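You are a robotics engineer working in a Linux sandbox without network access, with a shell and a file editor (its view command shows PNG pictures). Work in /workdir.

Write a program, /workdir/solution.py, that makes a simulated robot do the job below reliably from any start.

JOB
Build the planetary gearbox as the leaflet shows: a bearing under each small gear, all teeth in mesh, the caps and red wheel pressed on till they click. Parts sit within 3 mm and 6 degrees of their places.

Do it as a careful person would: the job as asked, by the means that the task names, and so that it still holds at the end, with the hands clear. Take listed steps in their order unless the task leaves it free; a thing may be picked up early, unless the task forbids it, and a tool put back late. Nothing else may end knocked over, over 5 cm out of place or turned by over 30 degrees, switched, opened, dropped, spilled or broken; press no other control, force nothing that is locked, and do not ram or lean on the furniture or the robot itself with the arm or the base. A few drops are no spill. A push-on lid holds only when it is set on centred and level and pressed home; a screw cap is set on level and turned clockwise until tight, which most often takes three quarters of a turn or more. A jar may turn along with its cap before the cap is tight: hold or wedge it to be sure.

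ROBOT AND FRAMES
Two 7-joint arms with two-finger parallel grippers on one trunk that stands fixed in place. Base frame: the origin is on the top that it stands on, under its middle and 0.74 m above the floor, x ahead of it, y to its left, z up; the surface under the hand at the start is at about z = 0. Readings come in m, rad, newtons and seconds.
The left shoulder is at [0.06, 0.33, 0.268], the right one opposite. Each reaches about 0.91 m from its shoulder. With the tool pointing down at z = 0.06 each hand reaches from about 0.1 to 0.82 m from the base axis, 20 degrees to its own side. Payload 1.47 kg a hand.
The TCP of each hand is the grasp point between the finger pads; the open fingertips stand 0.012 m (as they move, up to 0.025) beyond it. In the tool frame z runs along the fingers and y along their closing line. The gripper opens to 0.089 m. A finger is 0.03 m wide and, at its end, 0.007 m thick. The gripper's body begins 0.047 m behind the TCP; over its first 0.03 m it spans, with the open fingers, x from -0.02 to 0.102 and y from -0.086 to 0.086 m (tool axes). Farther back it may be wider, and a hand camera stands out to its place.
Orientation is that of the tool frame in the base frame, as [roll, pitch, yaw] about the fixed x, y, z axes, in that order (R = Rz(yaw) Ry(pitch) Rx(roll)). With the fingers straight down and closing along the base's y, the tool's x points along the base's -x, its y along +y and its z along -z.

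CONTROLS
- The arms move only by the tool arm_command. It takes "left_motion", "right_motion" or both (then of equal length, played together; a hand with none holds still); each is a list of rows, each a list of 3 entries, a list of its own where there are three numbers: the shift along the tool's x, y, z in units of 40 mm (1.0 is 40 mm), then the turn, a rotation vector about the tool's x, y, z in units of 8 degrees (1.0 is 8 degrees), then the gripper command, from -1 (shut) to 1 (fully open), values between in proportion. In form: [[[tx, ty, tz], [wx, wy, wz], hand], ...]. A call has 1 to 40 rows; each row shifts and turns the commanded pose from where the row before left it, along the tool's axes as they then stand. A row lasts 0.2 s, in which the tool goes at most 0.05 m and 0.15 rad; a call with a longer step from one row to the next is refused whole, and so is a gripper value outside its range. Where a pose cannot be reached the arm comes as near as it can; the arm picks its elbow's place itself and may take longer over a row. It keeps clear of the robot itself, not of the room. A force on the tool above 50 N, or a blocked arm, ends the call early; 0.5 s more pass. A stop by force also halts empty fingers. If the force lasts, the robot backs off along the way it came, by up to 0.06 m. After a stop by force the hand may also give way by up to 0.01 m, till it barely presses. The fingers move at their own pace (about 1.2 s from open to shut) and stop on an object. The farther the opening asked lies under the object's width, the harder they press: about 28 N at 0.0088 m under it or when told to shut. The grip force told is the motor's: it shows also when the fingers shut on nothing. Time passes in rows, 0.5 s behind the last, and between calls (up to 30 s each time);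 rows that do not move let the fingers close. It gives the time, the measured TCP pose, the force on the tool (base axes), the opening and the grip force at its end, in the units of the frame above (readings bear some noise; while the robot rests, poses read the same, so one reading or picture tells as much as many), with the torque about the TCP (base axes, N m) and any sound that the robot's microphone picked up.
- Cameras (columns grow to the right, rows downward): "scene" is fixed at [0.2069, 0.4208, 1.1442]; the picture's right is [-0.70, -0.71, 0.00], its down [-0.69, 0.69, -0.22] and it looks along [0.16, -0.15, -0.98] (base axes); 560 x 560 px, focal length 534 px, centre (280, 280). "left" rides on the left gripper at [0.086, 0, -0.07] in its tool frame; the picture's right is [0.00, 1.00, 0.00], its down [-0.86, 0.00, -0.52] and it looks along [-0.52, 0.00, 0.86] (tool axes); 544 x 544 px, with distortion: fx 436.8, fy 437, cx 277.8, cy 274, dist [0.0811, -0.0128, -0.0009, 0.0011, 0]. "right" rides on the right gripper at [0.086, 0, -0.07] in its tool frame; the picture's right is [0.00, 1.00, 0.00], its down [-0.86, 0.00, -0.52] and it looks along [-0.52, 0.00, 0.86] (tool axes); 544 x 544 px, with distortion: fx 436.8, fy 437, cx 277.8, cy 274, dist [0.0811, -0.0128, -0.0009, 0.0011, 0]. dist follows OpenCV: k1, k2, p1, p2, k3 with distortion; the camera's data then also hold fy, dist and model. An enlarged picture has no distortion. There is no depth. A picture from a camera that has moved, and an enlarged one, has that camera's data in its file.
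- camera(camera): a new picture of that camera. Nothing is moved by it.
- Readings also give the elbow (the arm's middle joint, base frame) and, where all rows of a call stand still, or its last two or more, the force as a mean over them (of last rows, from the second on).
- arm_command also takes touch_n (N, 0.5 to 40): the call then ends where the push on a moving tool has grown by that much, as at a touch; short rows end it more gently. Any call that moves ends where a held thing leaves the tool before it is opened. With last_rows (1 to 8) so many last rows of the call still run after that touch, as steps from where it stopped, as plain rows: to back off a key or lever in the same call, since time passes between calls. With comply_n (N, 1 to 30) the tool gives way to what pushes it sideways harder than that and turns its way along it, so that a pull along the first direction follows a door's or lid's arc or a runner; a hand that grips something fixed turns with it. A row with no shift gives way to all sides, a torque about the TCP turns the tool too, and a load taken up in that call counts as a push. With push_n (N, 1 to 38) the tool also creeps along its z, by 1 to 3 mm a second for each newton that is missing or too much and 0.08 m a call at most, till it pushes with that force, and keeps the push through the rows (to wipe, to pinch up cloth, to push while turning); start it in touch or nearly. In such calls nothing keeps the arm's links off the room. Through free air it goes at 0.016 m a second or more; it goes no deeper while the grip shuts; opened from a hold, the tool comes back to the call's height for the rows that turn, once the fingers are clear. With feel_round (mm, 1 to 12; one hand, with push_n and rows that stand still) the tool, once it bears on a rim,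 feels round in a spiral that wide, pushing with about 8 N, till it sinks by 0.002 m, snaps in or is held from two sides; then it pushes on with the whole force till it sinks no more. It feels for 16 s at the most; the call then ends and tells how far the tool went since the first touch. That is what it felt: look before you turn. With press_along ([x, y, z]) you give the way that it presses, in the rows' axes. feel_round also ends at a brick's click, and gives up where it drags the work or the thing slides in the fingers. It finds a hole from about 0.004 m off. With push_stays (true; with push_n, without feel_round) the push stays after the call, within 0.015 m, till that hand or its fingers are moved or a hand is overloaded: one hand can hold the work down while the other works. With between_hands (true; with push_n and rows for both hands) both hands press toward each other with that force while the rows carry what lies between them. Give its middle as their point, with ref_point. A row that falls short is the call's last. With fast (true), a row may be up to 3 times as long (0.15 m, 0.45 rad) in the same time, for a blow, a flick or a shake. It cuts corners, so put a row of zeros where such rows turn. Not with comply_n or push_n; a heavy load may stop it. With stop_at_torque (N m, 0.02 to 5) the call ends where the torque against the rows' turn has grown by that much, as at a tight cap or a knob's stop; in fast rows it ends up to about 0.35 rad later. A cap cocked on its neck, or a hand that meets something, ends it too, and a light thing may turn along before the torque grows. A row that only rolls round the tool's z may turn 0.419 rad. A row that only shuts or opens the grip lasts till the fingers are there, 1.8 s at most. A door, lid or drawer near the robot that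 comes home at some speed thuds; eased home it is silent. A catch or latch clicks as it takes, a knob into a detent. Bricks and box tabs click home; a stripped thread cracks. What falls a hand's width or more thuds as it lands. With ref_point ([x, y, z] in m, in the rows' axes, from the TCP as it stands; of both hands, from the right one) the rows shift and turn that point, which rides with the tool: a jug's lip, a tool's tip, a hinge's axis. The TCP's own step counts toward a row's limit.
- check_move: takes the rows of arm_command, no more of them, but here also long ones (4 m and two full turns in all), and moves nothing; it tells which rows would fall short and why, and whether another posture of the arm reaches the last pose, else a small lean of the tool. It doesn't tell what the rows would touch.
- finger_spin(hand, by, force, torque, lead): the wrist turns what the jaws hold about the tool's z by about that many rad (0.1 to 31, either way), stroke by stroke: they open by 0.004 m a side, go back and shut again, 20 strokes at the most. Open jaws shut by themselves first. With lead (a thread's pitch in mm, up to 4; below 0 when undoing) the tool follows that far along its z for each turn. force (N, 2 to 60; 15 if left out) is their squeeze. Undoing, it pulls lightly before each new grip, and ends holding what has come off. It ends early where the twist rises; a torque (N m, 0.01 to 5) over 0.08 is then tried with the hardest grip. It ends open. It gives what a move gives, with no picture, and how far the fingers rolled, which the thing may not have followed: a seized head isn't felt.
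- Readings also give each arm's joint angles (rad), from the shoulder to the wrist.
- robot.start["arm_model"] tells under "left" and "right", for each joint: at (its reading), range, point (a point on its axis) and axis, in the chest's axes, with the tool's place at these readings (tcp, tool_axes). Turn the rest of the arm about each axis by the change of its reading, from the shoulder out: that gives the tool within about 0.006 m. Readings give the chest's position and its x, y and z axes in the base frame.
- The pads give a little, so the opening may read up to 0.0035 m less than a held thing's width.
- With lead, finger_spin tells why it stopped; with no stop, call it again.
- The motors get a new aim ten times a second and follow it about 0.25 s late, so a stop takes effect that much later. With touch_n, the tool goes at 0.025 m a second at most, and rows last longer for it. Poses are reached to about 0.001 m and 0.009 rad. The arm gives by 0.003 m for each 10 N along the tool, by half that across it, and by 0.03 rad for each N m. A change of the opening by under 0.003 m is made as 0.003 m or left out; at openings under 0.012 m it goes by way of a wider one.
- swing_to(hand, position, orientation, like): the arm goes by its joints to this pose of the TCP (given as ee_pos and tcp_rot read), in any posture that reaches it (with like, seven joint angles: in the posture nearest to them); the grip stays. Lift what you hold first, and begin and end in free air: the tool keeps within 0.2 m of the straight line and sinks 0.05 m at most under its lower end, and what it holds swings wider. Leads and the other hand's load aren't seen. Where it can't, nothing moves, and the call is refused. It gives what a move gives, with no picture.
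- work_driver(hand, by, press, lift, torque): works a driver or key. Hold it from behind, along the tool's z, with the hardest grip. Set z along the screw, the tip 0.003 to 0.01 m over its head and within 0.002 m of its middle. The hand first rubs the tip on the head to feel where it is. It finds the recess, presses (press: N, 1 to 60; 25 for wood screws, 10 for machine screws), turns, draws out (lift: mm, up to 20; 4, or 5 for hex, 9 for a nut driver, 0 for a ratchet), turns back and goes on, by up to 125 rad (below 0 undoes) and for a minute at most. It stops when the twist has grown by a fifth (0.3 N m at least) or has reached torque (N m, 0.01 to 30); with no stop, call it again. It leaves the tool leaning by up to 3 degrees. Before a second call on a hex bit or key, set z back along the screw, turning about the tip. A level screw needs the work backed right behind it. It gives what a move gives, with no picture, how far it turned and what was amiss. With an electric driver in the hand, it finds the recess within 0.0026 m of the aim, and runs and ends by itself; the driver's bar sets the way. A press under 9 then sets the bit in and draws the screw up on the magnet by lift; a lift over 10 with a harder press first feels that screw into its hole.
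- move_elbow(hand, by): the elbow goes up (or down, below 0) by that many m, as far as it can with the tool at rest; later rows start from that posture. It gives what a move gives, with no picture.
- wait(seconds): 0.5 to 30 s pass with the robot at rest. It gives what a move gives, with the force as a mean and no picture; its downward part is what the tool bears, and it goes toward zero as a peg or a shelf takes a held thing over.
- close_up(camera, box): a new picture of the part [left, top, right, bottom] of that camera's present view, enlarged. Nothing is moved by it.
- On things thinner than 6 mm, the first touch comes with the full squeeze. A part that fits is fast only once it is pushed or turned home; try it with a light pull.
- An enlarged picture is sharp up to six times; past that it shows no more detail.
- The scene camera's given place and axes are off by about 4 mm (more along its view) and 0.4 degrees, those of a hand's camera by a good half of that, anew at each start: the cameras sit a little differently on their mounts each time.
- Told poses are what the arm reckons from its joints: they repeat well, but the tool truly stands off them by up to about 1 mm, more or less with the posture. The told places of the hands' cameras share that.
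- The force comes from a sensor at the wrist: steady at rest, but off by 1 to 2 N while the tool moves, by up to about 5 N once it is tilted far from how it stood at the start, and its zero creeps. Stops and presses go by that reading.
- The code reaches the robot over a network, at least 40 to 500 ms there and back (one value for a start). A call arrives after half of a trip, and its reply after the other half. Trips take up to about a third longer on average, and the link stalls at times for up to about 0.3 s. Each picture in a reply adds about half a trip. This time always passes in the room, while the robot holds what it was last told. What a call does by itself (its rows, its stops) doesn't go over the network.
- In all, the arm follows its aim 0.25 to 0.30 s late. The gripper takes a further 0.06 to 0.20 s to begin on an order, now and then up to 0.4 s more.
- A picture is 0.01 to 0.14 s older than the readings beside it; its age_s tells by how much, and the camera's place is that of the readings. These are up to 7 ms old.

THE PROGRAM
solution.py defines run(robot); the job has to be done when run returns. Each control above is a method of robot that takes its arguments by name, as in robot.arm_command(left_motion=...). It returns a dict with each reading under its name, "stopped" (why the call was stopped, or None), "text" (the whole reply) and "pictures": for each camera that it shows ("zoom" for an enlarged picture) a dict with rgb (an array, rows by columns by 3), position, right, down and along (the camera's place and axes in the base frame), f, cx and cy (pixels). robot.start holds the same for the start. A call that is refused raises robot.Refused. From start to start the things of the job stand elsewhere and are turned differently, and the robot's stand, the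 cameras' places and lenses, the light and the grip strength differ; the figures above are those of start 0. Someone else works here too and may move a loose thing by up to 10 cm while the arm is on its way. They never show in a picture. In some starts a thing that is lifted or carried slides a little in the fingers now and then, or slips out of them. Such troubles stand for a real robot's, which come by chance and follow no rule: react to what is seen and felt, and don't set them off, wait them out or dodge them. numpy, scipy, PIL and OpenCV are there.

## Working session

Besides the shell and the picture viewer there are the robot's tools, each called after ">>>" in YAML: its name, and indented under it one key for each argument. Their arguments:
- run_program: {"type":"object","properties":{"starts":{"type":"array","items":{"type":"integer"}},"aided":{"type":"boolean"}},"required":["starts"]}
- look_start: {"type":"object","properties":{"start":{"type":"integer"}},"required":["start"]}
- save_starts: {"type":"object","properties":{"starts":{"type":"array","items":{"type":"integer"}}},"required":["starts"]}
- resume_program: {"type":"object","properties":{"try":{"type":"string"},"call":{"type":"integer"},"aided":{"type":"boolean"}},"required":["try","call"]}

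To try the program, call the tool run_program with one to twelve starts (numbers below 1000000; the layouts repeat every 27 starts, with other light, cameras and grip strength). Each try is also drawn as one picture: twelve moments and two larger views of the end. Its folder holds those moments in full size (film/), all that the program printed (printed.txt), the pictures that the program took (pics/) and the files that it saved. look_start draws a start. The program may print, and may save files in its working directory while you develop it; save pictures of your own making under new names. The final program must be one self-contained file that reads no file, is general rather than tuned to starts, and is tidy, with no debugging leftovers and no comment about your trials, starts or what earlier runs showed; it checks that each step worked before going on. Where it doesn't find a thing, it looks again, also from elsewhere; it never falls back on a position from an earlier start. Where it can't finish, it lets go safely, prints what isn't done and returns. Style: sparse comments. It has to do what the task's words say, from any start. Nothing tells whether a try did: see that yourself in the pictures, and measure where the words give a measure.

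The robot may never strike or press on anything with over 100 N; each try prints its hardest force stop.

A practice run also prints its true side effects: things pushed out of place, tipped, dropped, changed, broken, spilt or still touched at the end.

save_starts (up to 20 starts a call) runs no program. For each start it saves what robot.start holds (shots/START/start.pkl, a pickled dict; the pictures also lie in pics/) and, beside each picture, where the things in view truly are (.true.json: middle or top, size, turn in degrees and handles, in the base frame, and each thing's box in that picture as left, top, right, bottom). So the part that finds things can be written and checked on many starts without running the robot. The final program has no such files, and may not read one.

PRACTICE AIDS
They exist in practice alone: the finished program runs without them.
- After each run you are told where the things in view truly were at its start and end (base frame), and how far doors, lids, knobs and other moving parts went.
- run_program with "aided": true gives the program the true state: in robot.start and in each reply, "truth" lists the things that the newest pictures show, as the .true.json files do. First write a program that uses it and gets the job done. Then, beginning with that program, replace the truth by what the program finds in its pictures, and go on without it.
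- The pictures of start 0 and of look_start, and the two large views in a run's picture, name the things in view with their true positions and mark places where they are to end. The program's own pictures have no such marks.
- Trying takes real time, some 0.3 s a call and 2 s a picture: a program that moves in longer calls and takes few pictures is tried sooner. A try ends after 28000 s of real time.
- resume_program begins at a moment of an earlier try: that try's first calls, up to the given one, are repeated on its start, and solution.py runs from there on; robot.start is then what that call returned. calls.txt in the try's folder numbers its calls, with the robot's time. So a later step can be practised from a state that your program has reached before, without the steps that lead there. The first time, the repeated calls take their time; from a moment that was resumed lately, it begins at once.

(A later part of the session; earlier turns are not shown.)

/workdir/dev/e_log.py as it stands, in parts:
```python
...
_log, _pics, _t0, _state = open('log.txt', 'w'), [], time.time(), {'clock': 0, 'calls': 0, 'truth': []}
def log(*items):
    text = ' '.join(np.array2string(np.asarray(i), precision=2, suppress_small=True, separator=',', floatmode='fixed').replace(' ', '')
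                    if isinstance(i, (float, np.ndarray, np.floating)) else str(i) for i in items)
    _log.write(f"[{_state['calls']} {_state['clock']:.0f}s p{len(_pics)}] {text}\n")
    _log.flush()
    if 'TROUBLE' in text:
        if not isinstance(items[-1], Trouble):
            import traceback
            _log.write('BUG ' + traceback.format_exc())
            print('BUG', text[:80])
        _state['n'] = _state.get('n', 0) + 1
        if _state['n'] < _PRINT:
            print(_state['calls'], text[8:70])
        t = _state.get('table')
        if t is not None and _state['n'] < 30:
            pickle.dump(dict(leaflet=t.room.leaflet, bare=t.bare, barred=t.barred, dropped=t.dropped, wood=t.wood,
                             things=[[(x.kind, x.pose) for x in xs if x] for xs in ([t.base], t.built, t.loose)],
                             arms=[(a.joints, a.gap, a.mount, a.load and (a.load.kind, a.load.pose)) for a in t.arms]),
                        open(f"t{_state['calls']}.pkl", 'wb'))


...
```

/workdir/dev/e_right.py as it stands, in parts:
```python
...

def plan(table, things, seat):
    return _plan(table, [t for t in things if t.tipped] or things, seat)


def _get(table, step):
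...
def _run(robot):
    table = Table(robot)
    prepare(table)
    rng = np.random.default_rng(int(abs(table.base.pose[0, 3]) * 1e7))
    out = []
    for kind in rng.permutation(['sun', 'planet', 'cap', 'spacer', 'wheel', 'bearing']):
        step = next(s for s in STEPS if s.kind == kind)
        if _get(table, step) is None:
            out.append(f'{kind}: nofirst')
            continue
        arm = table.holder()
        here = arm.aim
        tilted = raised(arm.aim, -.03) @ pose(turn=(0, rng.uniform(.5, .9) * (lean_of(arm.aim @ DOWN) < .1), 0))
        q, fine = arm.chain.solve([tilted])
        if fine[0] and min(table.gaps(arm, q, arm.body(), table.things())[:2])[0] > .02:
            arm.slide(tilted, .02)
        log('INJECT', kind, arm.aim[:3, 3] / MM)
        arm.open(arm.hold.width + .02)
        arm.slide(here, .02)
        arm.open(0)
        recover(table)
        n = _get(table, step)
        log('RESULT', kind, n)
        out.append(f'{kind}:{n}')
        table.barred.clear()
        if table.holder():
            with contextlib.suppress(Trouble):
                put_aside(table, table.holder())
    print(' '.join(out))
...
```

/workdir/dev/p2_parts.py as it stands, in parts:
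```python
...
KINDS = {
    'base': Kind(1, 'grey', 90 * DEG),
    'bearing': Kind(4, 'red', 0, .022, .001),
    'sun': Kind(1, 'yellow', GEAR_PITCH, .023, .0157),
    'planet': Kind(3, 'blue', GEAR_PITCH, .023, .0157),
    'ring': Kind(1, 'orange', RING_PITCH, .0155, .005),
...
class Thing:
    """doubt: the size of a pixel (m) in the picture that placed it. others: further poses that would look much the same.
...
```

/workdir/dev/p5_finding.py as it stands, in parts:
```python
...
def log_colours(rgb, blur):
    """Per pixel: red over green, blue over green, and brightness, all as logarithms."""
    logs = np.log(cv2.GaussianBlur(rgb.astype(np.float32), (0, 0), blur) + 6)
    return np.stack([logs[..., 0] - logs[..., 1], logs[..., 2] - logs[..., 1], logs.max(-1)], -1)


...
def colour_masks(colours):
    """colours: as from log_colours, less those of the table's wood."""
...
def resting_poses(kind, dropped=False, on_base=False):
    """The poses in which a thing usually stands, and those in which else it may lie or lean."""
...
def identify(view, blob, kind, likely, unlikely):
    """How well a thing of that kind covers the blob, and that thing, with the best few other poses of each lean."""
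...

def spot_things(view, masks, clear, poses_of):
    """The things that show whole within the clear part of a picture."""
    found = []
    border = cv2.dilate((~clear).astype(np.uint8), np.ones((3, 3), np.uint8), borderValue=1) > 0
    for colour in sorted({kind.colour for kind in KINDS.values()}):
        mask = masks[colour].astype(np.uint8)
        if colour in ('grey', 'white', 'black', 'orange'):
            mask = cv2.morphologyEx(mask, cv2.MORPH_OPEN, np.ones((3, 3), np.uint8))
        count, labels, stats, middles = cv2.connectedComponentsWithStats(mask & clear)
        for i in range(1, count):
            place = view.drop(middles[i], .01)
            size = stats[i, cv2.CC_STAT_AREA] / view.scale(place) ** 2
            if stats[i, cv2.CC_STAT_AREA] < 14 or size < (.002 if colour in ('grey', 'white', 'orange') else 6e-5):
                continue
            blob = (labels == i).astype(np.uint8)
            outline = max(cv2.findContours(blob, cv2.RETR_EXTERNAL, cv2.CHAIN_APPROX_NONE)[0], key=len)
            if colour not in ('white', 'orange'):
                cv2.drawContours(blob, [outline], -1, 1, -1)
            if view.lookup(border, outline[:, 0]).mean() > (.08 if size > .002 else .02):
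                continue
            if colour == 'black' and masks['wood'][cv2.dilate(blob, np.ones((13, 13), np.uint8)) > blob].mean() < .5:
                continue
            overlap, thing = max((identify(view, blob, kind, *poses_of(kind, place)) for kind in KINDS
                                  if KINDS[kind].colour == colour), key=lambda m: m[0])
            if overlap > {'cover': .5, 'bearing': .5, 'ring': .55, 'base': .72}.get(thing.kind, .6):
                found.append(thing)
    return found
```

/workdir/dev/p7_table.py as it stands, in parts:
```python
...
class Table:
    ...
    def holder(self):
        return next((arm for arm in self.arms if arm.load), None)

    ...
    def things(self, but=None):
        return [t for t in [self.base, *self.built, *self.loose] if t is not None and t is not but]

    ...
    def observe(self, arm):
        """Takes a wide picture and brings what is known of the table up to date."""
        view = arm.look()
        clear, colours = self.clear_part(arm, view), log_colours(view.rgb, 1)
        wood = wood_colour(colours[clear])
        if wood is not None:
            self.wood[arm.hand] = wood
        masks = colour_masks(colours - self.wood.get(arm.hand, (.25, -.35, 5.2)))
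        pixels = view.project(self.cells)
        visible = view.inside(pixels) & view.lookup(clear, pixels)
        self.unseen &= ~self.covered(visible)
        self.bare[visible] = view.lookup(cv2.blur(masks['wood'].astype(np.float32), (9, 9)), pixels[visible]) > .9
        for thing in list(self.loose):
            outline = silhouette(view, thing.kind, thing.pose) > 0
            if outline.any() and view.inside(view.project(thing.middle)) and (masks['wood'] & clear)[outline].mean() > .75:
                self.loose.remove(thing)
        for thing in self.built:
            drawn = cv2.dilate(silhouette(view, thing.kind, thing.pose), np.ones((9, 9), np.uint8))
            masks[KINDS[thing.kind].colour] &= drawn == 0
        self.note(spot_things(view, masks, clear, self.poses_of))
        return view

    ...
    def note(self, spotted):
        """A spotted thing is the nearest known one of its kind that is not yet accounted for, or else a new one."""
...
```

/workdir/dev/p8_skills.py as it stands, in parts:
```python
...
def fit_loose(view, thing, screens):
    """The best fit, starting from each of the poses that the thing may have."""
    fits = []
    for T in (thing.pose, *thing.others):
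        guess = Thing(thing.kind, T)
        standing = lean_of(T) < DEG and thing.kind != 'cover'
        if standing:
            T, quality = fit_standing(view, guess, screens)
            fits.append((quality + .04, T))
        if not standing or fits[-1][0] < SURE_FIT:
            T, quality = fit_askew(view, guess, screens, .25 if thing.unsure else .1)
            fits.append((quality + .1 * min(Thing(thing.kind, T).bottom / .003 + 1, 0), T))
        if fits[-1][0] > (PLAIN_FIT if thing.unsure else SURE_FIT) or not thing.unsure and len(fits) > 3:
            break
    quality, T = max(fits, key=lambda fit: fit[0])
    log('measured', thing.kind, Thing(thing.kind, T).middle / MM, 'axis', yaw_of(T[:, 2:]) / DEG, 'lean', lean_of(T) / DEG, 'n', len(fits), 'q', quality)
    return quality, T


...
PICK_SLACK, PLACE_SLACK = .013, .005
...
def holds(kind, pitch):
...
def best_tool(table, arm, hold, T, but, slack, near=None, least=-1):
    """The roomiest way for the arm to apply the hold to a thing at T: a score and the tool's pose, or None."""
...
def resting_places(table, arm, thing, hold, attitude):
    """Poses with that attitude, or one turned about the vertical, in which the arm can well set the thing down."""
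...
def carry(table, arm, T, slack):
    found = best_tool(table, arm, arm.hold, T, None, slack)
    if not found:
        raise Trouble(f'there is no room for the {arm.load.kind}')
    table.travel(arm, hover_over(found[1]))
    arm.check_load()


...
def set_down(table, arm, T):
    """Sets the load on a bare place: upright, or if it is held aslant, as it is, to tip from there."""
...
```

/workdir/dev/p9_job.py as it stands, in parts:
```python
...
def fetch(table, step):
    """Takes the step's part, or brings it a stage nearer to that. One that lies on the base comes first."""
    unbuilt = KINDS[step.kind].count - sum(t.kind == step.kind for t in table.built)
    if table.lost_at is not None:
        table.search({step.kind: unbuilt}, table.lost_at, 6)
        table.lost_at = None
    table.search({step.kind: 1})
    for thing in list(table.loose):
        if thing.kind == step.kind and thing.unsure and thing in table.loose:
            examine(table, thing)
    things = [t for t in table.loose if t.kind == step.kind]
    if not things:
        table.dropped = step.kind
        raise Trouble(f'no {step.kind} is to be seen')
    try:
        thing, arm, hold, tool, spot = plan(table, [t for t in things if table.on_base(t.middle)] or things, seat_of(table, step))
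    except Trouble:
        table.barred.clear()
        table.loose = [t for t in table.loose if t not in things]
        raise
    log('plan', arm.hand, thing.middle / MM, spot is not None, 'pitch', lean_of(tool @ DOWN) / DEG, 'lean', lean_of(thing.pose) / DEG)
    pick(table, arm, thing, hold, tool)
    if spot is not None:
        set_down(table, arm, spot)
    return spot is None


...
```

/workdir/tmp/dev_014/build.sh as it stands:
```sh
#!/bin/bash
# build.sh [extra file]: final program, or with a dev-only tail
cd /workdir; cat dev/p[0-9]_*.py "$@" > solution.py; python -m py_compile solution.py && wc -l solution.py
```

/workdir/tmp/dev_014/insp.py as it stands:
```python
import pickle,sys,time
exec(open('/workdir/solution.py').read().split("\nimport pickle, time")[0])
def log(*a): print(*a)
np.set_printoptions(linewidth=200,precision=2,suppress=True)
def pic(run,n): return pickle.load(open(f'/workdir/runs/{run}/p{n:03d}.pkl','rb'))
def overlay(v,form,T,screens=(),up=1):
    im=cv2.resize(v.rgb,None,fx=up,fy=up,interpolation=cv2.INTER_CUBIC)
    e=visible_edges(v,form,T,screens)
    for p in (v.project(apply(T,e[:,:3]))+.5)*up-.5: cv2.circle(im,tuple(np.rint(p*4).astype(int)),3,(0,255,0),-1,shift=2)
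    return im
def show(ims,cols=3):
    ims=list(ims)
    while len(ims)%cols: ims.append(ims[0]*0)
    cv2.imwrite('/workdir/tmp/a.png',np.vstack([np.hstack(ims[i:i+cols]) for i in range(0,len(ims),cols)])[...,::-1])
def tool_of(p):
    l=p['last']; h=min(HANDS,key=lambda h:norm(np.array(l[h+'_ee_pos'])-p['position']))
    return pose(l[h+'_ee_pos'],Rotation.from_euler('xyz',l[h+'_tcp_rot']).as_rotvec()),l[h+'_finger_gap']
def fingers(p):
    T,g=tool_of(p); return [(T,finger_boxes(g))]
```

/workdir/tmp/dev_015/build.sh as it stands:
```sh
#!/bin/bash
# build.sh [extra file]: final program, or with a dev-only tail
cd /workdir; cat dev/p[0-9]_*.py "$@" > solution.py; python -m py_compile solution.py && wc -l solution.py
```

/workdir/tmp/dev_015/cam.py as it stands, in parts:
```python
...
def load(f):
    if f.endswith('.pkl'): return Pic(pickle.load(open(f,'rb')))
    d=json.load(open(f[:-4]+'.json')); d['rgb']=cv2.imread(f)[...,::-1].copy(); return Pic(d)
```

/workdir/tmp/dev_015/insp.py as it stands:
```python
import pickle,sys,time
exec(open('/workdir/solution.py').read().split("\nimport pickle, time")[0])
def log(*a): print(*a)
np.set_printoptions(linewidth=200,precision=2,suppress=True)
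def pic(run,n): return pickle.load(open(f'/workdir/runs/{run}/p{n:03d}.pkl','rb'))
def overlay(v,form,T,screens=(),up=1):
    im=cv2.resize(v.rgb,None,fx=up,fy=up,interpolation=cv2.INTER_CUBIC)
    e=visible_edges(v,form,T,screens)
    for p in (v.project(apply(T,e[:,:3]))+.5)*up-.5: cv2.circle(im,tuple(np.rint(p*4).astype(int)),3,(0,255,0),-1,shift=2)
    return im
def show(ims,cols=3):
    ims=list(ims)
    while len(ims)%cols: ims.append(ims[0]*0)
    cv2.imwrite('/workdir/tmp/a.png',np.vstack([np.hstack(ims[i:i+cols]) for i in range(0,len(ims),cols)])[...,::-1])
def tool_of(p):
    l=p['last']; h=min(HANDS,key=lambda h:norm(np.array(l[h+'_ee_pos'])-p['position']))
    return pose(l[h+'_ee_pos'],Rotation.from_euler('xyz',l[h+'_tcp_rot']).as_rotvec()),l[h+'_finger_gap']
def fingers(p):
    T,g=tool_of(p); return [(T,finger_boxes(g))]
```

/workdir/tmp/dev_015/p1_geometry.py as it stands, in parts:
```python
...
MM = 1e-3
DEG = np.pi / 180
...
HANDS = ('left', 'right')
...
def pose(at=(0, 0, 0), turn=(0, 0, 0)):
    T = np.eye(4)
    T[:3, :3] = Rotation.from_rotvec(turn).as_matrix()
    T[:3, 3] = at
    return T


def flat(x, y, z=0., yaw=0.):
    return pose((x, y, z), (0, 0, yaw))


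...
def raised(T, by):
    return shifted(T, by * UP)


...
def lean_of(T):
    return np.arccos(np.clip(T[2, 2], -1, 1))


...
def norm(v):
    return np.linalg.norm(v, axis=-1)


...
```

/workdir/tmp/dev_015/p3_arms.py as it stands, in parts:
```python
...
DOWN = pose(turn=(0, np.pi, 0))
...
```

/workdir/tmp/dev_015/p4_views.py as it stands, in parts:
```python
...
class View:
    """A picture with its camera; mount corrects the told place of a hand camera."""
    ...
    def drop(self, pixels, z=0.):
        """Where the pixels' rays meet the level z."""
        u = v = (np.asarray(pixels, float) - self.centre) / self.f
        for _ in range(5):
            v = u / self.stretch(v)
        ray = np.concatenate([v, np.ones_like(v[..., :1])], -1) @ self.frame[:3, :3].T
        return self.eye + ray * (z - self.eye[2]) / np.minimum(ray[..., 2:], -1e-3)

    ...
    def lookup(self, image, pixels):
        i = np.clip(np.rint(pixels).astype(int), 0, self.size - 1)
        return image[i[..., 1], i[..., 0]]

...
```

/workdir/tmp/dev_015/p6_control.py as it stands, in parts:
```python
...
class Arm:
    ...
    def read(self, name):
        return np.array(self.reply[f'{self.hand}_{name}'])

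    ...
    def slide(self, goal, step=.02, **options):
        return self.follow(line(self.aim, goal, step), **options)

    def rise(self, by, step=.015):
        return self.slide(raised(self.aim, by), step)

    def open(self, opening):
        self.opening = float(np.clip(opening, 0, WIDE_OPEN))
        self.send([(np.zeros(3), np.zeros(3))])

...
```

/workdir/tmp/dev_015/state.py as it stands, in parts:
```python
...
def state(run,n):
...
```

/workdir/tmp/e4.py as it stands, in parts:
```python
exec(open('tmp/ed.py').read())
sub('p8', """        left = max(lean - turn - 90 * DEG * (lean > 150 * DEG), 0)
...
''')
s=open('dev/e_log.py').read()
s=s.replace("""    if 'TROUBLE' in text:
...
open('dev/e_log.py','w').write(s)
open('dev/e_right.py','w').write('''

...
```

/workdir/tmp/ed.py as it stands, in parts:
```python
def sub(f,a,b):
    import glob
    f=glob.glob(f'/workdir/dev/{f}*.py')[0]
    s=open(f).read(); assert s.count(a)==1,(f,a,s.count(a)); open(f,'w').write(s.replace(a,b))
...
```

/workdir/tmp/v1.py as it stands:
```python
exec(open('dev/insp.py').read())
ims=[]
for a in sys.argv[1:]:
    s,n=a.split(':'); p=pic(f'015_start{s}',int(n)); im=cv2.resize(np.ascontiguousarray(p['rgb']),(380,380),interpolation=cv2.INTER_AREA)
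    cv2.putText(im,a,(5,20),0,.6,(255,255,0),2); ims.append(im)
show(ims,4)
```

```bash
cd /workdir; export OMP_NUM_THREADS=1 OPENBLAS_NUM_THREADS=1; sed -i "s/pic(f'015_start{s}'/pic(s if '_' in s else f'{__import__(\"os\").environ[\"R\"]}_start{s}'/" tmp/v1.py; R=016 python tmp/v1.py 95:20 95:21 95:22 95:23 90:45 90:46 93:37 90:26; cat > tmp/t34.py <<'EOF'
exec(open('dev/state.py').read())
run=sys.argv[1]; kind=sys.argv[2]
s=pickle.load(open(sorted(glob.glob(f'runs/{run}/t*.pkl'))[0],'rb'))
for n in sys.argv[3:]:
    p=pic(run,int(n)); l=p['last']; i=int(np.argmin([norm(np.array(l[h+'_ee_pos'])-p['position']) for h in HANDS]))
    w=View(p,s['arms'][i][2]); masks=colour_masks(log_colours(w.rgb,1)-s['wood'][HANDS[i]])
    count,lab,st,mid=cv2.connectedComponentsWithStats(masks[KINDS[kind].colour].astype(np.uint8))
    print(n,[(st[j,4],round(identify(w,(lab==j).astype(np.uint8),kind,*resting_poses(kind,True,True))[0],2),w.drop(mid[j],.01)[:2]) for j in range(1,count) if st[j,4]>30])
EOF
python tmp/t34.py 016_start95 sun 20 21 22 23; grep -c . runs/016_start95/log.txt
```

```text
20 [(np.int32(3644), np.float64(0.79), array([0.5 , 0.01]))]
21 [(np.int32(824), np.float64(0.91), array([0.5 , 0.01]))]
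22 []
23 []
287
```

View /workdir/tmp/a.png

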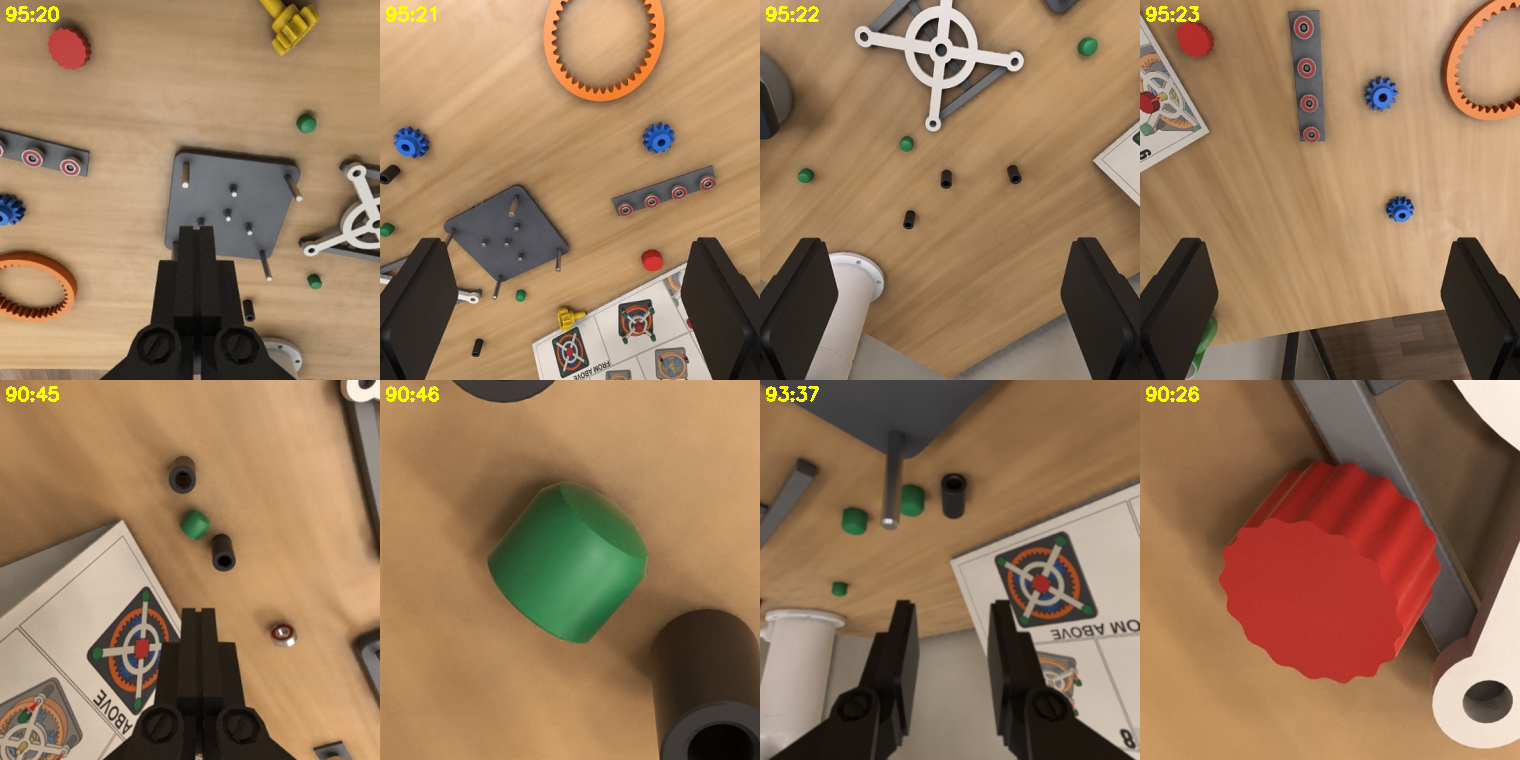

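```bash
cd /workdir; export OMP_NUM_THREADS=1 OPENBLAS_NUM_THREADS=1; cat > tmp/e5.py <<'EOF'
exec(open('tmp/ed.py').read())
sub('p5', '''def spot_things(view, masks, clear, poses_of):
    """The things that show whole within the clear part of a picture."""''', '''def spot_things(view, masks, clear, poses_of, dropped=None):
    """The things that show whole within the clear part of a picture; of the dropped kind, also those a little cut off."""''')
sub('p5', '''            if view.lookup(border, outline[:, 0]).mean() > (.08 if size > .002 else .02):
                continue
''', '''            cut = view.lookup(border, outline[:, 0]).mean()
            whole = cut <= (.08 if size > .002 else .02)
            if not whole and not (dropped and colour == KINDS[dropped].colour and cut < .3):
                continue
''')
sub('p5', '''            if overlap > {'cover': .5, 'bearing': .5, 'ring': .55, 'base': .72}.get(thing.kind, .6):
                found.append(thing)
''', '''            if overlap > {'cover': .5, 'bearing': .5, 'ring': .55, 'base': .72}.get(thing.kind, .6):
                found.append(thing if whole else replace(thing, doubt=1.))
''')
sub('p7', "self.note(spot_things(view, masks, clear, self.poses_of))", "self.note(spot_things(view, masks, clear, self.poses_of, self.dropped))")
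sub('p9', "        set_down(table, arm, spot)\n", "        set_down(table, arm, spot @ hold.tool @ arm.load.pose if hold.aslant else spot)\n")
s=open('dev/e_right.py').read()
s=s.replace('''def plan(table, things, seat):
''','''_tip = []
_seat_of = seat_of


def seat_of(table, step):
    return table.base.pose @ flat(*step.at)


def plan(table, things, seat):
    if _tip:
        for thing, arm, hold in itertools.product(things, table.arms, holds(things[0].kind, -30 * DEG)):
            if found := best_tool(table, arm, hold, thing.pose, thing, PICK_SLACK, least=1.6):
                return thing, arm, hold, found[1], None
''')
a=s.index("        if _get(table, step) is None:"); b=s.index("        arm.open(0)\n")
s=s[:a]+'''        _tip.append(1)
        first = _get(table, step)
        _tip.clear()
        if first is None:
            out.append(f'{kind}: nofirst')
            continue
        arm = table.holder()
        held = Thing(kind, arm.aim @ arm.load.pose)
        p = lean_of(arm.aim @ DOWN) * np.sign(arm.aim[2, 0])
        attitude = arm.aim @ pose(turn=(0, 56 * DEG - p, 0)) @ arm.load.pose
        arm.hold = replace(arm.hold, aslant=True, step=2 * np.pi)
        places = list(itertools.islice(resting_places(table, arm, held, arm.hold, attitude), 12))
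        if places:
            with contextlib.suppress(Trouble):
                carry(table, arm, places[rng.integers(len(places))], PICK_SLACK)
                arm.rise(-rng.uniform(0, .05))
        here = raised(arm.aim, .03)
        log('INJECT', kind, arm.aim[:3, 3] / MM, lean_of(arm.aim @ arm.load.pose) / DEG)
        arm.open(arm.hold.width + .02)
        arm.slide(here, .02)
'''+s[b:]
s=s.replace("rng.permutation(['sun', 'planet', 'cap', 'spacer', 'wheel', 'bearing'])","[str(k) for k in rng.permutation(['sun', 'planet', 'cap', 'spacer', 'wheel', 'bearing', 'planet', 'cap'])]")
open('dev/e_right.py','w').write(s)
s=open('dev/e_log.py').read()
s=s.replace("            print('BUG', text[:80])\n","            _state['bugs'] = _state.get('bugs', 0) + 1\n            if _state['bugs'] < 2:\n                print('BUG', text[:80])\n")
open('dev/e_log.py','w').write(s)
EOF
python tmp/e5.py; dev/build.sh dev/e_log.py dev/e_right.py
```

```text
2231 solution.py
```

>>> run_program:
  starts: [97,98,99,101,103,105]
  aided: true

```text
start 97: the program ran to its end; ended at 1055 s after 480 calls; force stops 0; side effects: none; picture: runs/017_start97/film.png
truly, at the start (base frame, m): gearbox base middle [0.307, 0.04, 0.03], turned -90.0 degrees; ball bearing middle [0.441, 0.334, 0.016], turned -104.0 degrees; ball bearing middle [0.431, 0.296, 0.016], turned -104.0 degrees; ball bearing middle [0.421, 0.257, 0.016], turned -104.0 degrees; ball bearing middle [0.411, 0.218, 0.016], turned -104.0 degrees; sun gear middle [0.452, 0.443, 0.025], turned -53.0 degrees; planet gear middle [0.18, 0.4, 0.013], turned 34.0 degrees; planet gear middle [0.338, 0.233, 0.013], turned -18.0 degrees; planet gear middle [0.33, 0.348, 0.013], turned 25.0 degrees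; ring gear middle [0.216, 0.205, 0.008], turned -91.0 degrees; spacer middle [0.153, -0.273, 0.015], turned 69.0 degrees; spacer middle [0.422, -0.313, 0.015], turned -11.0 degrees; spacer middle [0.489, -0.358, 0.015], turned 19.0 degrees; spacer middle [0.122, 0.071, 0.015], turned -162.0 degrees; cover frame middle [0.284, -0.14, 0.014], turned -80.0 degrees; locking cap middle [0.44, -0.156, 0.008], turned -23.0 degrees
truly, at the end (base frame, m): gearbox base middle [0.307, 0.04, 0.03], turned -90.0 degrees; ball bearing middle [0.441, 0.334, 0.016], turned -104.0 degrees; ball bearing middle [0.431, 0.296, 0.016], turned -104.0 degrees; ball bearing middle [0.46, -0.18, 0.004], turned 49.0 degrees; ball bearing middle [0.411, 0.218, 0.016], turned -104.0 degrees; sun gear middle [0.29, 0.344, 0.025], turned 166.0 degrees; planet gear middle [0.268, 0.444, 0.013], turned 156.0 degrees; planet gear middle [0.332, 0.265, 0.013], turned -17.0 degrees; ring gear middle [0.216, 0.205, 0.008], turned -91.0 degrees; spacer middle [0.153, -0.273, 0.015], turned 69.0 degrees; spacer middle [0.422, -0.313, 0.015], turned -11.0 degrees; spacer middle [0.489, -0.358, 0.015], turned 19.0 degrees; spacer middle [0.436, -0.073, 0.015], turned 126.0 degrees; cover frame middle [0.284, -0.14, 0.014], turned -80.0 degrees; locking cap middle [0.538, -0.171, 0.008], turned 150.0 degrees; locking cap middle [0.419, -0.352, 0.008], turned -129.0 degrees
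planet:0 cap:0 wheel:0 sun:2 spacer:0 cap:5 planet:0 bearing:0

start 98: the program ran to its end; ended at 1378 s after 625 calls; force stops 0; side effects: none; picture: runs/017_start98/film.png
truly, at the start (base frame, m): gearbox base middle [0.215, 0.043, 0.03], turned -6.0 degrees; ball bearing middle [0.387, 0.333, 0.016], turned -90.0 degrees; ball bearing middle [0.387, 0.293, 0.016], turned -90.0 degrees; ball bearing middle [0.388, 0.253, 0.016], turned -90.0 degrees; ball bearing middle [0.388, 0.213, 0.016], turned -90.0 degrees; sun gear middle [0.476, 0.418, 0.025], turned -55.0 degrees; planet gear middle [0.216, 0.418, 0.013], turned -108.0 degrees; planet gear middle [0.32, 0.418, 0.013], turned -170.0 degrees; ring gear middle [0.212, 0.233, 0.008], turned -73.0 degrees; spacer middle [0.308, -0.3, 0.015], turned -26.0 degrees; spacer middle [0.063, -0.058, 0.015], turned -71.0 degrees; spacer middle [0.193, -0.074, 0.015], turned -157.0 degrees; cover frame middle [0.314, -0.15, 0.014], turned -74.0 degrees; locking cap middle [0.146, -0.183, 0.008], turned 46.0 degrees; locking cap middle [0.181, -0.137, 0.008], turned 150.0 degrees; drive wheel middle [0.349, 0.065, 0.009], turned -2.0 degrees
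truly, at the end (base frame, m): 
sun:4 cap:1 cap:10 spacer:2 bearing:0 planet:0 planet:1 wheel:0

start 99: the program ran to its end; ended at 1117 s after 475 calls; force stops 0; side effects: gb cap0 on the floor; picture: runs/017_start99/film.png
truly, at the start (base frame, m): gearbox base middle [0.362, 0.147, 0.03], turned -110.0 degrees; ball bearing middle [0.391, 0.447, 0.016], turned -83.0 degrees; ball bearing middle [0.396, 0.407, 0.016], turned -83.0 degrees; ball bearing middle [0.4, 0.367, 0.016], turned -83.0 degrees; ball bearing middle [0.405, 0.328, 0.016], turned -83.0 degrees; sun gear middle [0.441, 0.516, 0.025], turned -159.0 degrees; planet gear middle [0.31, 0.633, 0.013], turned -104.0 degrees; planet gear middle [0.23, 0.531, 0.013], turned 34.0 degrees; ring gear middle [0.264, 0.341, 0.008], turned -102.0 degrees; spacer middle [0.104, -0.215, 0.015], turned -95.0 degrees; spacer middle [0.539, -0.135, 0.015], turned 90.0 degrees; spacer middle [0.436, -0.122, 0.015], turned 56.0 degrees; cover frame middle [0.319, -0.07, 0.014], turned -90.0 degrees; locking cap middle [0.364, -0.26, 0.008], turned -28.0 degrees; locking cap middle [0.452, -0.274, 0.008], turned -63.0 degrees; locking cap middle [0.416, -0.21, 0.008], turned -7.0 degrees
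truly, at the end (base frame, m): gearbox base middle [0.362, 0.147, 0.03], turned -110.0 degrees; ball bearing middle [0.484, 0.425, 0.004], turned -51.0 degrees; ball bearing middle [0.396, 0.407, 0.016], turned -84.0 degrees; ball bearing middle [0.438, 0.526, 0.011], turned -15.0 degrees; ball bearing middle [0.405, 0.328, 0.016], turned -84.0 degrees; sun gear middle [0.303, 0.485, 0.025], turned 86.0 degrees; planet gear middle [0.31, 0.633, 0.013], turned -104.0 degrees; planet gear middle [0.143, -0.093, 0.013], turned -79.0 degrees; ring gear middle [0.264, 0.341, 0.008], turned -102.0 degrees; spacer middle [0.104, -0.215, 0.015], turned -95.0 degrees; cover frame middle [0.319, -0.07, 0.014], turned -90.0 degrees; locking cap middle [0.163, 0.126, 0.008], turned 174.0 degrees; locking cap middle [0.204, 0.065, 0.008], turned -2.0 degrees; drive wheel middle [0.347, 0.577, 0.009], turned -82.0 degrees; bearing holder middle [0.398, 0.387, 0.009], turned -84.0 degrees; leaflet middle [0.58, 0.144, 0.133], turned -89.0 degrees
sun:0 wheel:1 cap:0 cap:1 planet:0 planet:0 spacer:1 bearing:0

start 101: the program ran to its end; ended at 1043 s after 504 calls; force stops 0; side effects: none; picture: runs/017_start101/film.png
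truly, at the start (base frame, m): gearbox base middle [0.379, -0.257, 0.03], turned -46.0 degrees; ball bearing middle [0.329, -0.031, 0.016], turned -51.0 degrees; ball bearing middle [0.355, -0.062, 0.016], turned -51.0 degrees; ball bearing middle [0.38, -0.093, 0.016], turned -51.0 degrees; ball bearing middle [0.405, -0.124, 0.016], turned -51.0 degrees; sun gear middle [0.078, 0.091, 0.025], turned 41.0 degrees; planet gear middle [0.101, -0.201, 0.013], turned -48.0 degrees; planet gear middle [0.193, -0.015, 0.013], turned -104.0 degrees; planet gear middle [-0.002, -0.149, 0.013], turned -108.0 degrees; ring gear middle [0.236, -0.149, 0.008], turned -145.0 degrees; spacer middle [0.781, -0.469, 0.015], turned 168.0 degrees; spacer middle [0.611, -0.478, 0.015], turned -137.0 degrees; spacer middle [0.571, -0.216, 0.015], turned -49.0 degrees; spacer middle [0.514, -0.553, 0.015], turned 119.0 degrees; cover frame middle [0.43, -0.464, 0.011], turned -37.0 degrees; locking cap middle [0.785, -0.367, 0.008], turned -42.0 degrees
truly, at the end (base frame, m): gearbox base middle [0.379, -0.257, 0.03], turned -46.0 degrees; ball bearing middle [0.329, -0.031, 0.016], turned -51.0 degrees; ball bearing middle [0.355, -0.062, 0.016], turned -51.0 degrees; ball bearing middle [0.38, -0.093, 0.016], turned -51.0 degrees; ball bearing middle [0.201, 0.054, 0.004], turned -47.0 degrees; sun gear middle [0.341, 0.131, 0.025], turned -159.0 degrees; planet gear middle [0.159, -0.028, 0.013], turned -93.0 degrees; planet gear middle [0.214, -0.371, 0.013], turned -173.0 degrees; planet gear middle [0.109, -0.162, 0.013], turned 41.0 degrees; ring gear middle [0.236, -0.149, 0.008], turned -145.0 degrees; spacer middle [0.781, -0.469, 0.015], turned 168.0 degrees; spacer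 middle [0.669, -0.422, 0.015], turned -134.0 degrees; spacer middle [0.571, -0.216, 0.015], turned -49.0 degrees; spacer middle [0.371, -0.501, 0.007], turned 126.0 degrees; cover frame middle [0.43, -0.464, 0.011], turned -37.0 degrees; locking cap middle [0.785, -0.367, 0.008], turned -42.0 degrees
wheel:2 planet:1 spacer:2 planet:0 cap:1 bearing:0 cap:1 sun:1

start 103: the program ran to its end; ended at 1341 s after 610 calls; force stops 0; side effects: none; picture: runs/017_start103/film.png
truly, at the start (base frame, m): gearbox base middle [0.293, 0.053, 0.03], turned 94.0 degrees; ball bearing middle [0.394, 0.35, 0.016], turned -114.0 degrees; ball bearing middle [0.378, 0.313, 0.016], turned -114.0 degrees; ball bearing middle [0.362, 0.276, 0.016], turned -114.0 degrees; ball bearing middle [0.346, 0.24, 0.016], turned -114.0 degrees; sun gear middle [0.369, 0.448, 0.025], turned -76.0 degrees; planet gear middle [0.26, 0.322, 0.013], turned -176.0 degrees; planet gear middle [0.473, 0.353, 0.013], turned 68.0 degrees; planet gear middle [0.283, 0.435, 0.013], turned 29.0 degrees; ring gear middle [0.085, 0.161, 0.008], turned 89.0 degrees; spacer middle [0.121, -0.061, 0.015], turned -65.0 degrees; spacer middle [0.422, -0.242, 0.015], turned -40.0 degrees; spacer middle [0.249, -0.268, 0.015], turned -143.0 degrees; spacer middle [0.136, -0.118, 0.015], turned 153.0 degrees; cover frame middle [0.28, -0.14, 0.014], turned -90.0 degrees; locking cap middle [0.424, -0.131, 0.008], turned -107.0 degrees
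truly, at the end (base frame, m): gearbox base middle [0.293, 0.053, 0.03], turned 94.0 degrees; ball bearing middle [0.394, 0.35, 0.016], turned -114.0 degrees; ball bearing middle [0.378, 0.313, 0.016], turned -114.0 degrees; ball bearing middle [0.362, 0.277, 0.016], turned -114.0 degrees; ball bearing middle [0.239, 0.522, 0.004], turned -144.0 degrees; sun gear middle [0.382, 0.449, 0.025], turned 159.0 degrees; planet gear middle [0.291, 0.303, 0.013], turned 112.0 degrees; planet gear middle [0.476, 0.324, 0.013], turned -2.0 degrees; planet gear middle [0.283, 0.435, 0.013], turned 29.0 degrees; ring gear middle [0.085, 0.161, 0.008], turned 89.0 degrees; spacer middle [0.121, -0.061, 0.015], turned -65.0 degrees; spacer middle [0.422, -0.242, 0.015], turned -40.0 degrees; spacer middle [0.249, -0.268, 0.015], turned -143.0 degrees; spacer middle [0.07, -0.108, 0.015], turned -92.0 degrees; cover frame middle [0.28, -0.14, 0.014], turned -90.0 degrees; locking cap middle [0.254, 0.221, 0.008], turned -92.0 degrees
wheel:3 cap:1 spacer:1 bearing:0 cap:1 sun:0 planet:0 planet:1

start 105: the program ran to its end; ended at 1292 s after 587 calls; force stops 0; side effects: none; picture: runs/017_start105/film.png
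truly, at the start (base frame, m): gearbox base middle [0.388, 0.234, 0.03], turned -139.0 degrees; ball bearing middle [0.656, 0.382, 0.016], turned -116.0 degrees; ball bearing middle [0.639, 0.346, 0.016], turned -116.0 degrees; ball bearing middle [0.621, 0.31, 0.016], turned -116.0 degrees; ball bearing middle [0.604, 0.274, 0.016], turned -116.0 degrees; sun gear middle [0.417, 0.612, 0.025], turned 158.0 degrees; planet gear middle [0.513, 0.441, 0.013], turned 38.0 degrees; planet gear middle [0.667, 0.645, 0.013], turned -26.0 degrees; planet gear middle [0.623, 0.519, 0.013], turned -154.0 degrees; ring gear middle [0.335, 0.471, 0.008], turned 83.0 degrees; spacer middle [0.263, -0.101, 0.015], turned 172.0 degrees; spacer middle [0.212, 0.262, 0.015], turned 176.0 degrees; cover frame middle [0.27, 0.038, 0.012], turned -137.0 degrees; locking cap middle [0.133, -0.011, 0.008], turned -128.0 degrees; locking cap middle [0.18, 0.371, 0.008], turned 10.0 degrees; locking cap middle [0.08, 0.087, 0.008], turned 92.0 degrees
truly, at the end (base frame, m): 
sun:5 spacer:1 planet:2 cap:0 planet:2 wheel:0 cap:3 bearing:0
```

```bash
cd /workdir; show(){ awk -v k="$2" -v nth="$3" '$0~"INJECT "k{c++; if(c==nth)p=1} p{print} p&&$0~"RESULT "k{exit}' runs/017_start$1/log.txt | grep -v -e '---- ' -e LOST -e 'in hand' -e closed -e REFUSED | head -n $4 | cut -d' ' -f3- | sed 's/measured/m/; s/\[[-0-9.]*,[-0-9.]*,/[/; s/TROUBLE//' | cut -c1-90 | tr '\n' ';'; echo; }; for a in "97 cap 2 30" "98 sun 1 24" "98 cap 2 34" "103 wheel 1 20" "105 sun 1 26" "105 cap 2 18"; do echo == $a; show $a; done; grep -c BUG runs/017*/log.txt | tr '\n' ' '
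```

```text
== 97 cap 2 30
p73] INJECT cap [83.45] 86.00;p76] m cap [9.49] axis -21.80 lean 85.92 n 23 q 0.65;p76] plan left [9.40] True pitch 0.00 lean 85.92;p78] m cap [9.44] axis -22.27 lean 86.14 n 1 q 0.78;p79] set down -0.40 drop 0.00 lean 29.29;p81] m cap [8.41] axis -119.40 lean 0.02 n 1 q 0.93;p81] plan right [7.50] False pitch 0.00 lean 0.00;p83] m cap [6.58] axis -133.42 lean 9.26 n 4 q 0.58;p83]  what looked like a cap is none;p86] m cap [9.26] axis 52.45 lean 179.10 n 23 q 0.75;p86] plan left [7.62] True pitch 0.00 lean 179.10;p88] m cap [6.68] axis 158.91 lean 177.87 n 1 q 0.80;p89] set down -1.65 drop 0.00 lean 121.06;p91] m cap [11.19] axis 69.79 lean 47.83 n 23 q 0.59;p93] m cap [8.91] axis -64.17 lean 39.59 n 23 q 0.65;p93] plan left [10.79] True pitch 0.00 lean 39.59;p95] m cap [10.67] axis 78.80 lean 58.46 n 4 q 0.60;p95]  the cap lies otherwise than it seemed;p95] plan left [11.08] True pitch 0.00 lean 58.46;p97] m cap [7.10] axis -101.52 lean 18.71 n 4 q 0.67;p97]  the cap lies otherwise than it seemed;p97] plan left [8.41] False pitch 0.02 lean 0.02;p99] m cap [7.75] axis -48.67 lean 0.18 n 1 q 0.95;p99] RESULT cap 5;
== 98 sun 1 24
p16] INJECT sun [103.26] 86.00;p19] m sun [14.75] axis -77.38 lean 112.09 n 1 q 0.94;p19] plan left [14.49] True pitch 38.00 lean 112.09;p21] m sun [14.65] axis -77.37 lean 112.08 n 1 q 0.92;p21]  the fingers met something above the sun;p21] plan left [14.49] True pitch 55.00 lean 112.08;p23] m sun [16.46] axis -77.32 lean 113.03 n 1 q 0.86;p23]  the fingers met something above the sun;p23] plan left [14.68] True pitch 0.00 lean 113.03;p25] m sun [14.74] axis -77.34 lean 112.21 n 1 q 0.86;p26] set down -0.89 drop 0.00 lean 112.45;p28] m sun [15.97] axis 9.01 lean 114.08 n 6 q 0.86;p28] plan left [15.03] True pitch 38.00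 lean 114.08;p30] m sun [14.61] axis 8.63 lean 112.17 n 1 q 0.94;p31] set down -0.27 drop 0.00 lean 19.62;p33] m sun [24.99] axis 13.58 lean 0.08 n 1 q 0.96;p33] plan left [24.99] False pitch 0.08 lean 0.08;p35] m sun [25.05] axis -12.74 lean 0.11 n 1 q 0.98;p35] RESULT sun 4;
== 98 cap 2 34
p57] INJECT cap [86.53] 86.00;p61] m cap [10.87] axis 54.85 lean 89.79 n 23 q 0.79;p61] plan left [8.97] True pitch 55.00 lean 89.79;p63] m cap [10.82] axis 54.72 lean 89.61 n 4 q 0.69;p63]  the fingers met something above the cap;p63] plan right [8.99] True pitch 30.00 lean 89.61;p65] m cap [10.68] axis 74.97 lean 15.35 n 4 q 0.56;p65]  what looked like a cap is none;p68] m cap [10.80] axis 54.80 lean 89.56 n 23 q 0.75;p68] plan right [9.00] True pitch 30.00 lean 89.56;p70] m cap [9.79] axis 54.69 lean 89.83 n 1 q 0.80;p70]  the fingers met something above the cap;p70] plan left [8.97] True pitch 38.00 lean 89.83;p72] m cap [7.61] axis 21.73 lean 6.50 n 5 q 0.55;p72]  what looked like a cap is none;p75] m cap [10.19] axis 54.70 lean 89.76 n 23 q 0.77;p75] plan left [8.98] True pitch 38.00 lean 89.76;p77] m cap [9.47] axis 54.61 lean 89.82 n 1 q 0.86;p77]  the fingers met something above the cap;p77] plan right [8.97] True pitch 38.00 lean 89.82;p79] m cap [8.57] axis 18.84 lean 8.58 n 4 q 0.52;p79]  what looked like a cap is none;p82] m cap [16.66] axis 56.33 lean 86.99 n 23 q 0.68;p82] plan right [16.66] True pitch 45.00 lean 86.99;p84] m cap [9.69] axis 54.65 lean 89.81 n 2 q 0.85;p84]  there is no room to take the cap;p84] plan right [8.97] True pitch 38.00 lean 89.81;p86] m cap [9.47] axis 54.69 lean 89.77 n 1 q 0.83;p86]  the fingers met something above the cap;p86] plan left [8.98] True pitch 45.00 lean 89.77;p88] m cap [9.62] axis 54.83 lean 89.35 n 4 q 0.69;p88]  the fingers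 met something above the cap;p88]  there is no way to bring the cap to its place;p91] m cap [7.74] axis 5.50 lean 0.10 n 1 q 0.96;
== 103 wheel 1 20
p18] INJECT wheel [120.00] 86.00;p21] m wheel [9.21] axis -121.20 lean 0.04 n 1 q 1.01;p21] plan right [9.21] False pitch 0.04 lean 0.04;p23] m wheel [9.14] axis 77.77 lean 0.10 n 1 q 1.00;p23]  the wheel is not between the fingers;p23] plan right [9.14] False pitch 0.10 lean 0.10;p24]  the wheel is no longer there;p71] m wheel [9.25] axis 19.28 lean 0.03 n 1 q 0.98;p71] plan right [9.25] False pitch 0.03 lean 0.03;p73] m wheel [9.28] axis -120.98 lean 0.01 n 1 q 0.97;p73] STOP arm_command stopped in row 8 (right hand): the held thing left the tool; the com;p73]  the wheel has slipped out;p76] m wheel [9.12] axis 125.27 lean 0.04 n 1 q 1.00;p76] plan right [9.12] False pitch 0.04 lean 0.04;p78] m wheel [9.08] axis 82.35 lean 0.08 n 1 q 0.97;p78] RESULT wheel 3;
== 105 sun 1 26
p17] INJECT sun [91.85] 86.00;p20] m sun [14.65] axis -56.44 lean 111.92 n 3 q 0.92;p20] plan left [14.81] True pitch 0.00 lean 111.92;p22] m sun [13.44] axis -56.23 lean 117.27 n 2 q 0.58;p22]  the sun is not between the fingers;p22] plan left [16.06] True pitch 0.00 lean 117.27;p24] m sun [17.28] axis -57.53 lean 117.25 n 3 q 0.61;p24]  the sun is not between the fingers;p24] plan left [16.05] True pitch 0.00 lean 117.25;p26] m sun [17.31] axis -57.52 lean 117.17 n 3 q 0.65;p26]  the sun is not between the fingers;p26] plan left [16.02] True pitch 0.00 lean 117.17;p28] m sun [14.50] axis -57.61 lean 112.32 n 1 q 0.86;p29] set down -0.42 drop 0.00 lean 116.84;p31] m sun [14.45] axis 2.36 lean 112.00 n 1 q 0.89;p31] plan left [14.79] True pitch 30.00 lean 112.00;p33] m sun [14.32] axis 2.23 lean 112.00 n 1 q 0.90;p34] set down -0.20 drop 0.00 lean 28.64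;p36] m sun [24.91] axis 142.22 lean 0.12 n 1 q 0.97;p36] plan left [24.91] False pitch 0.12 lean 0.12;p38] m sun [24.91] axis 134.63 lean 0.11 n 1 q 0.91;p38] RESULT sun 5;
== 105 cap 2 18
p115] INJECT cap [89.50] 86.00;p116] travel: the left arm would meet the robot;p123] m cap [10.72] axis -81.91 lean 179.85 n 23 q 0.80;p123] plan left [10.72] True pitch 55.00 lean 179.85;p125] m cap [8.85] axis 136.65 lean 178.65 n 1 q 0.78;p126] set down 0.10 drop 9.67 lean 89.50;p127] plan left [7.50] False pitch 0.00 lean 0.00;p129] m cap [9.20] axis -31.49 lean 88.18 n 23 q 0.77;p129]  the cap lies otherwise than it seemed;p129] plan left [9.15] True pitch 0.00 lean 88.18;p131] m cap [9.24] axis -31.46 lean 88.16 n 5 q 0.74;p132] set down 0.21 drop 0.00 lean 34.70;p134] m cap [7.98] axis 167.13 lean 0.04 n 1 q 0.95;p134] plan left [7.98] False pitch 0.04 lean 0.04;p136] m cap [7.79] axis 71.76 lean 0.09 n 1 q 0.95;p136] RESULT cap 3;
runs/017_start101/log.txt:0 runs/017_start103/log.txt:0 runs/017_start105/log.txt:0 runs/017_start97/log.txt:0 runs/017_start98/log.txt:0 runs/017_start99/log.txt:0 
```

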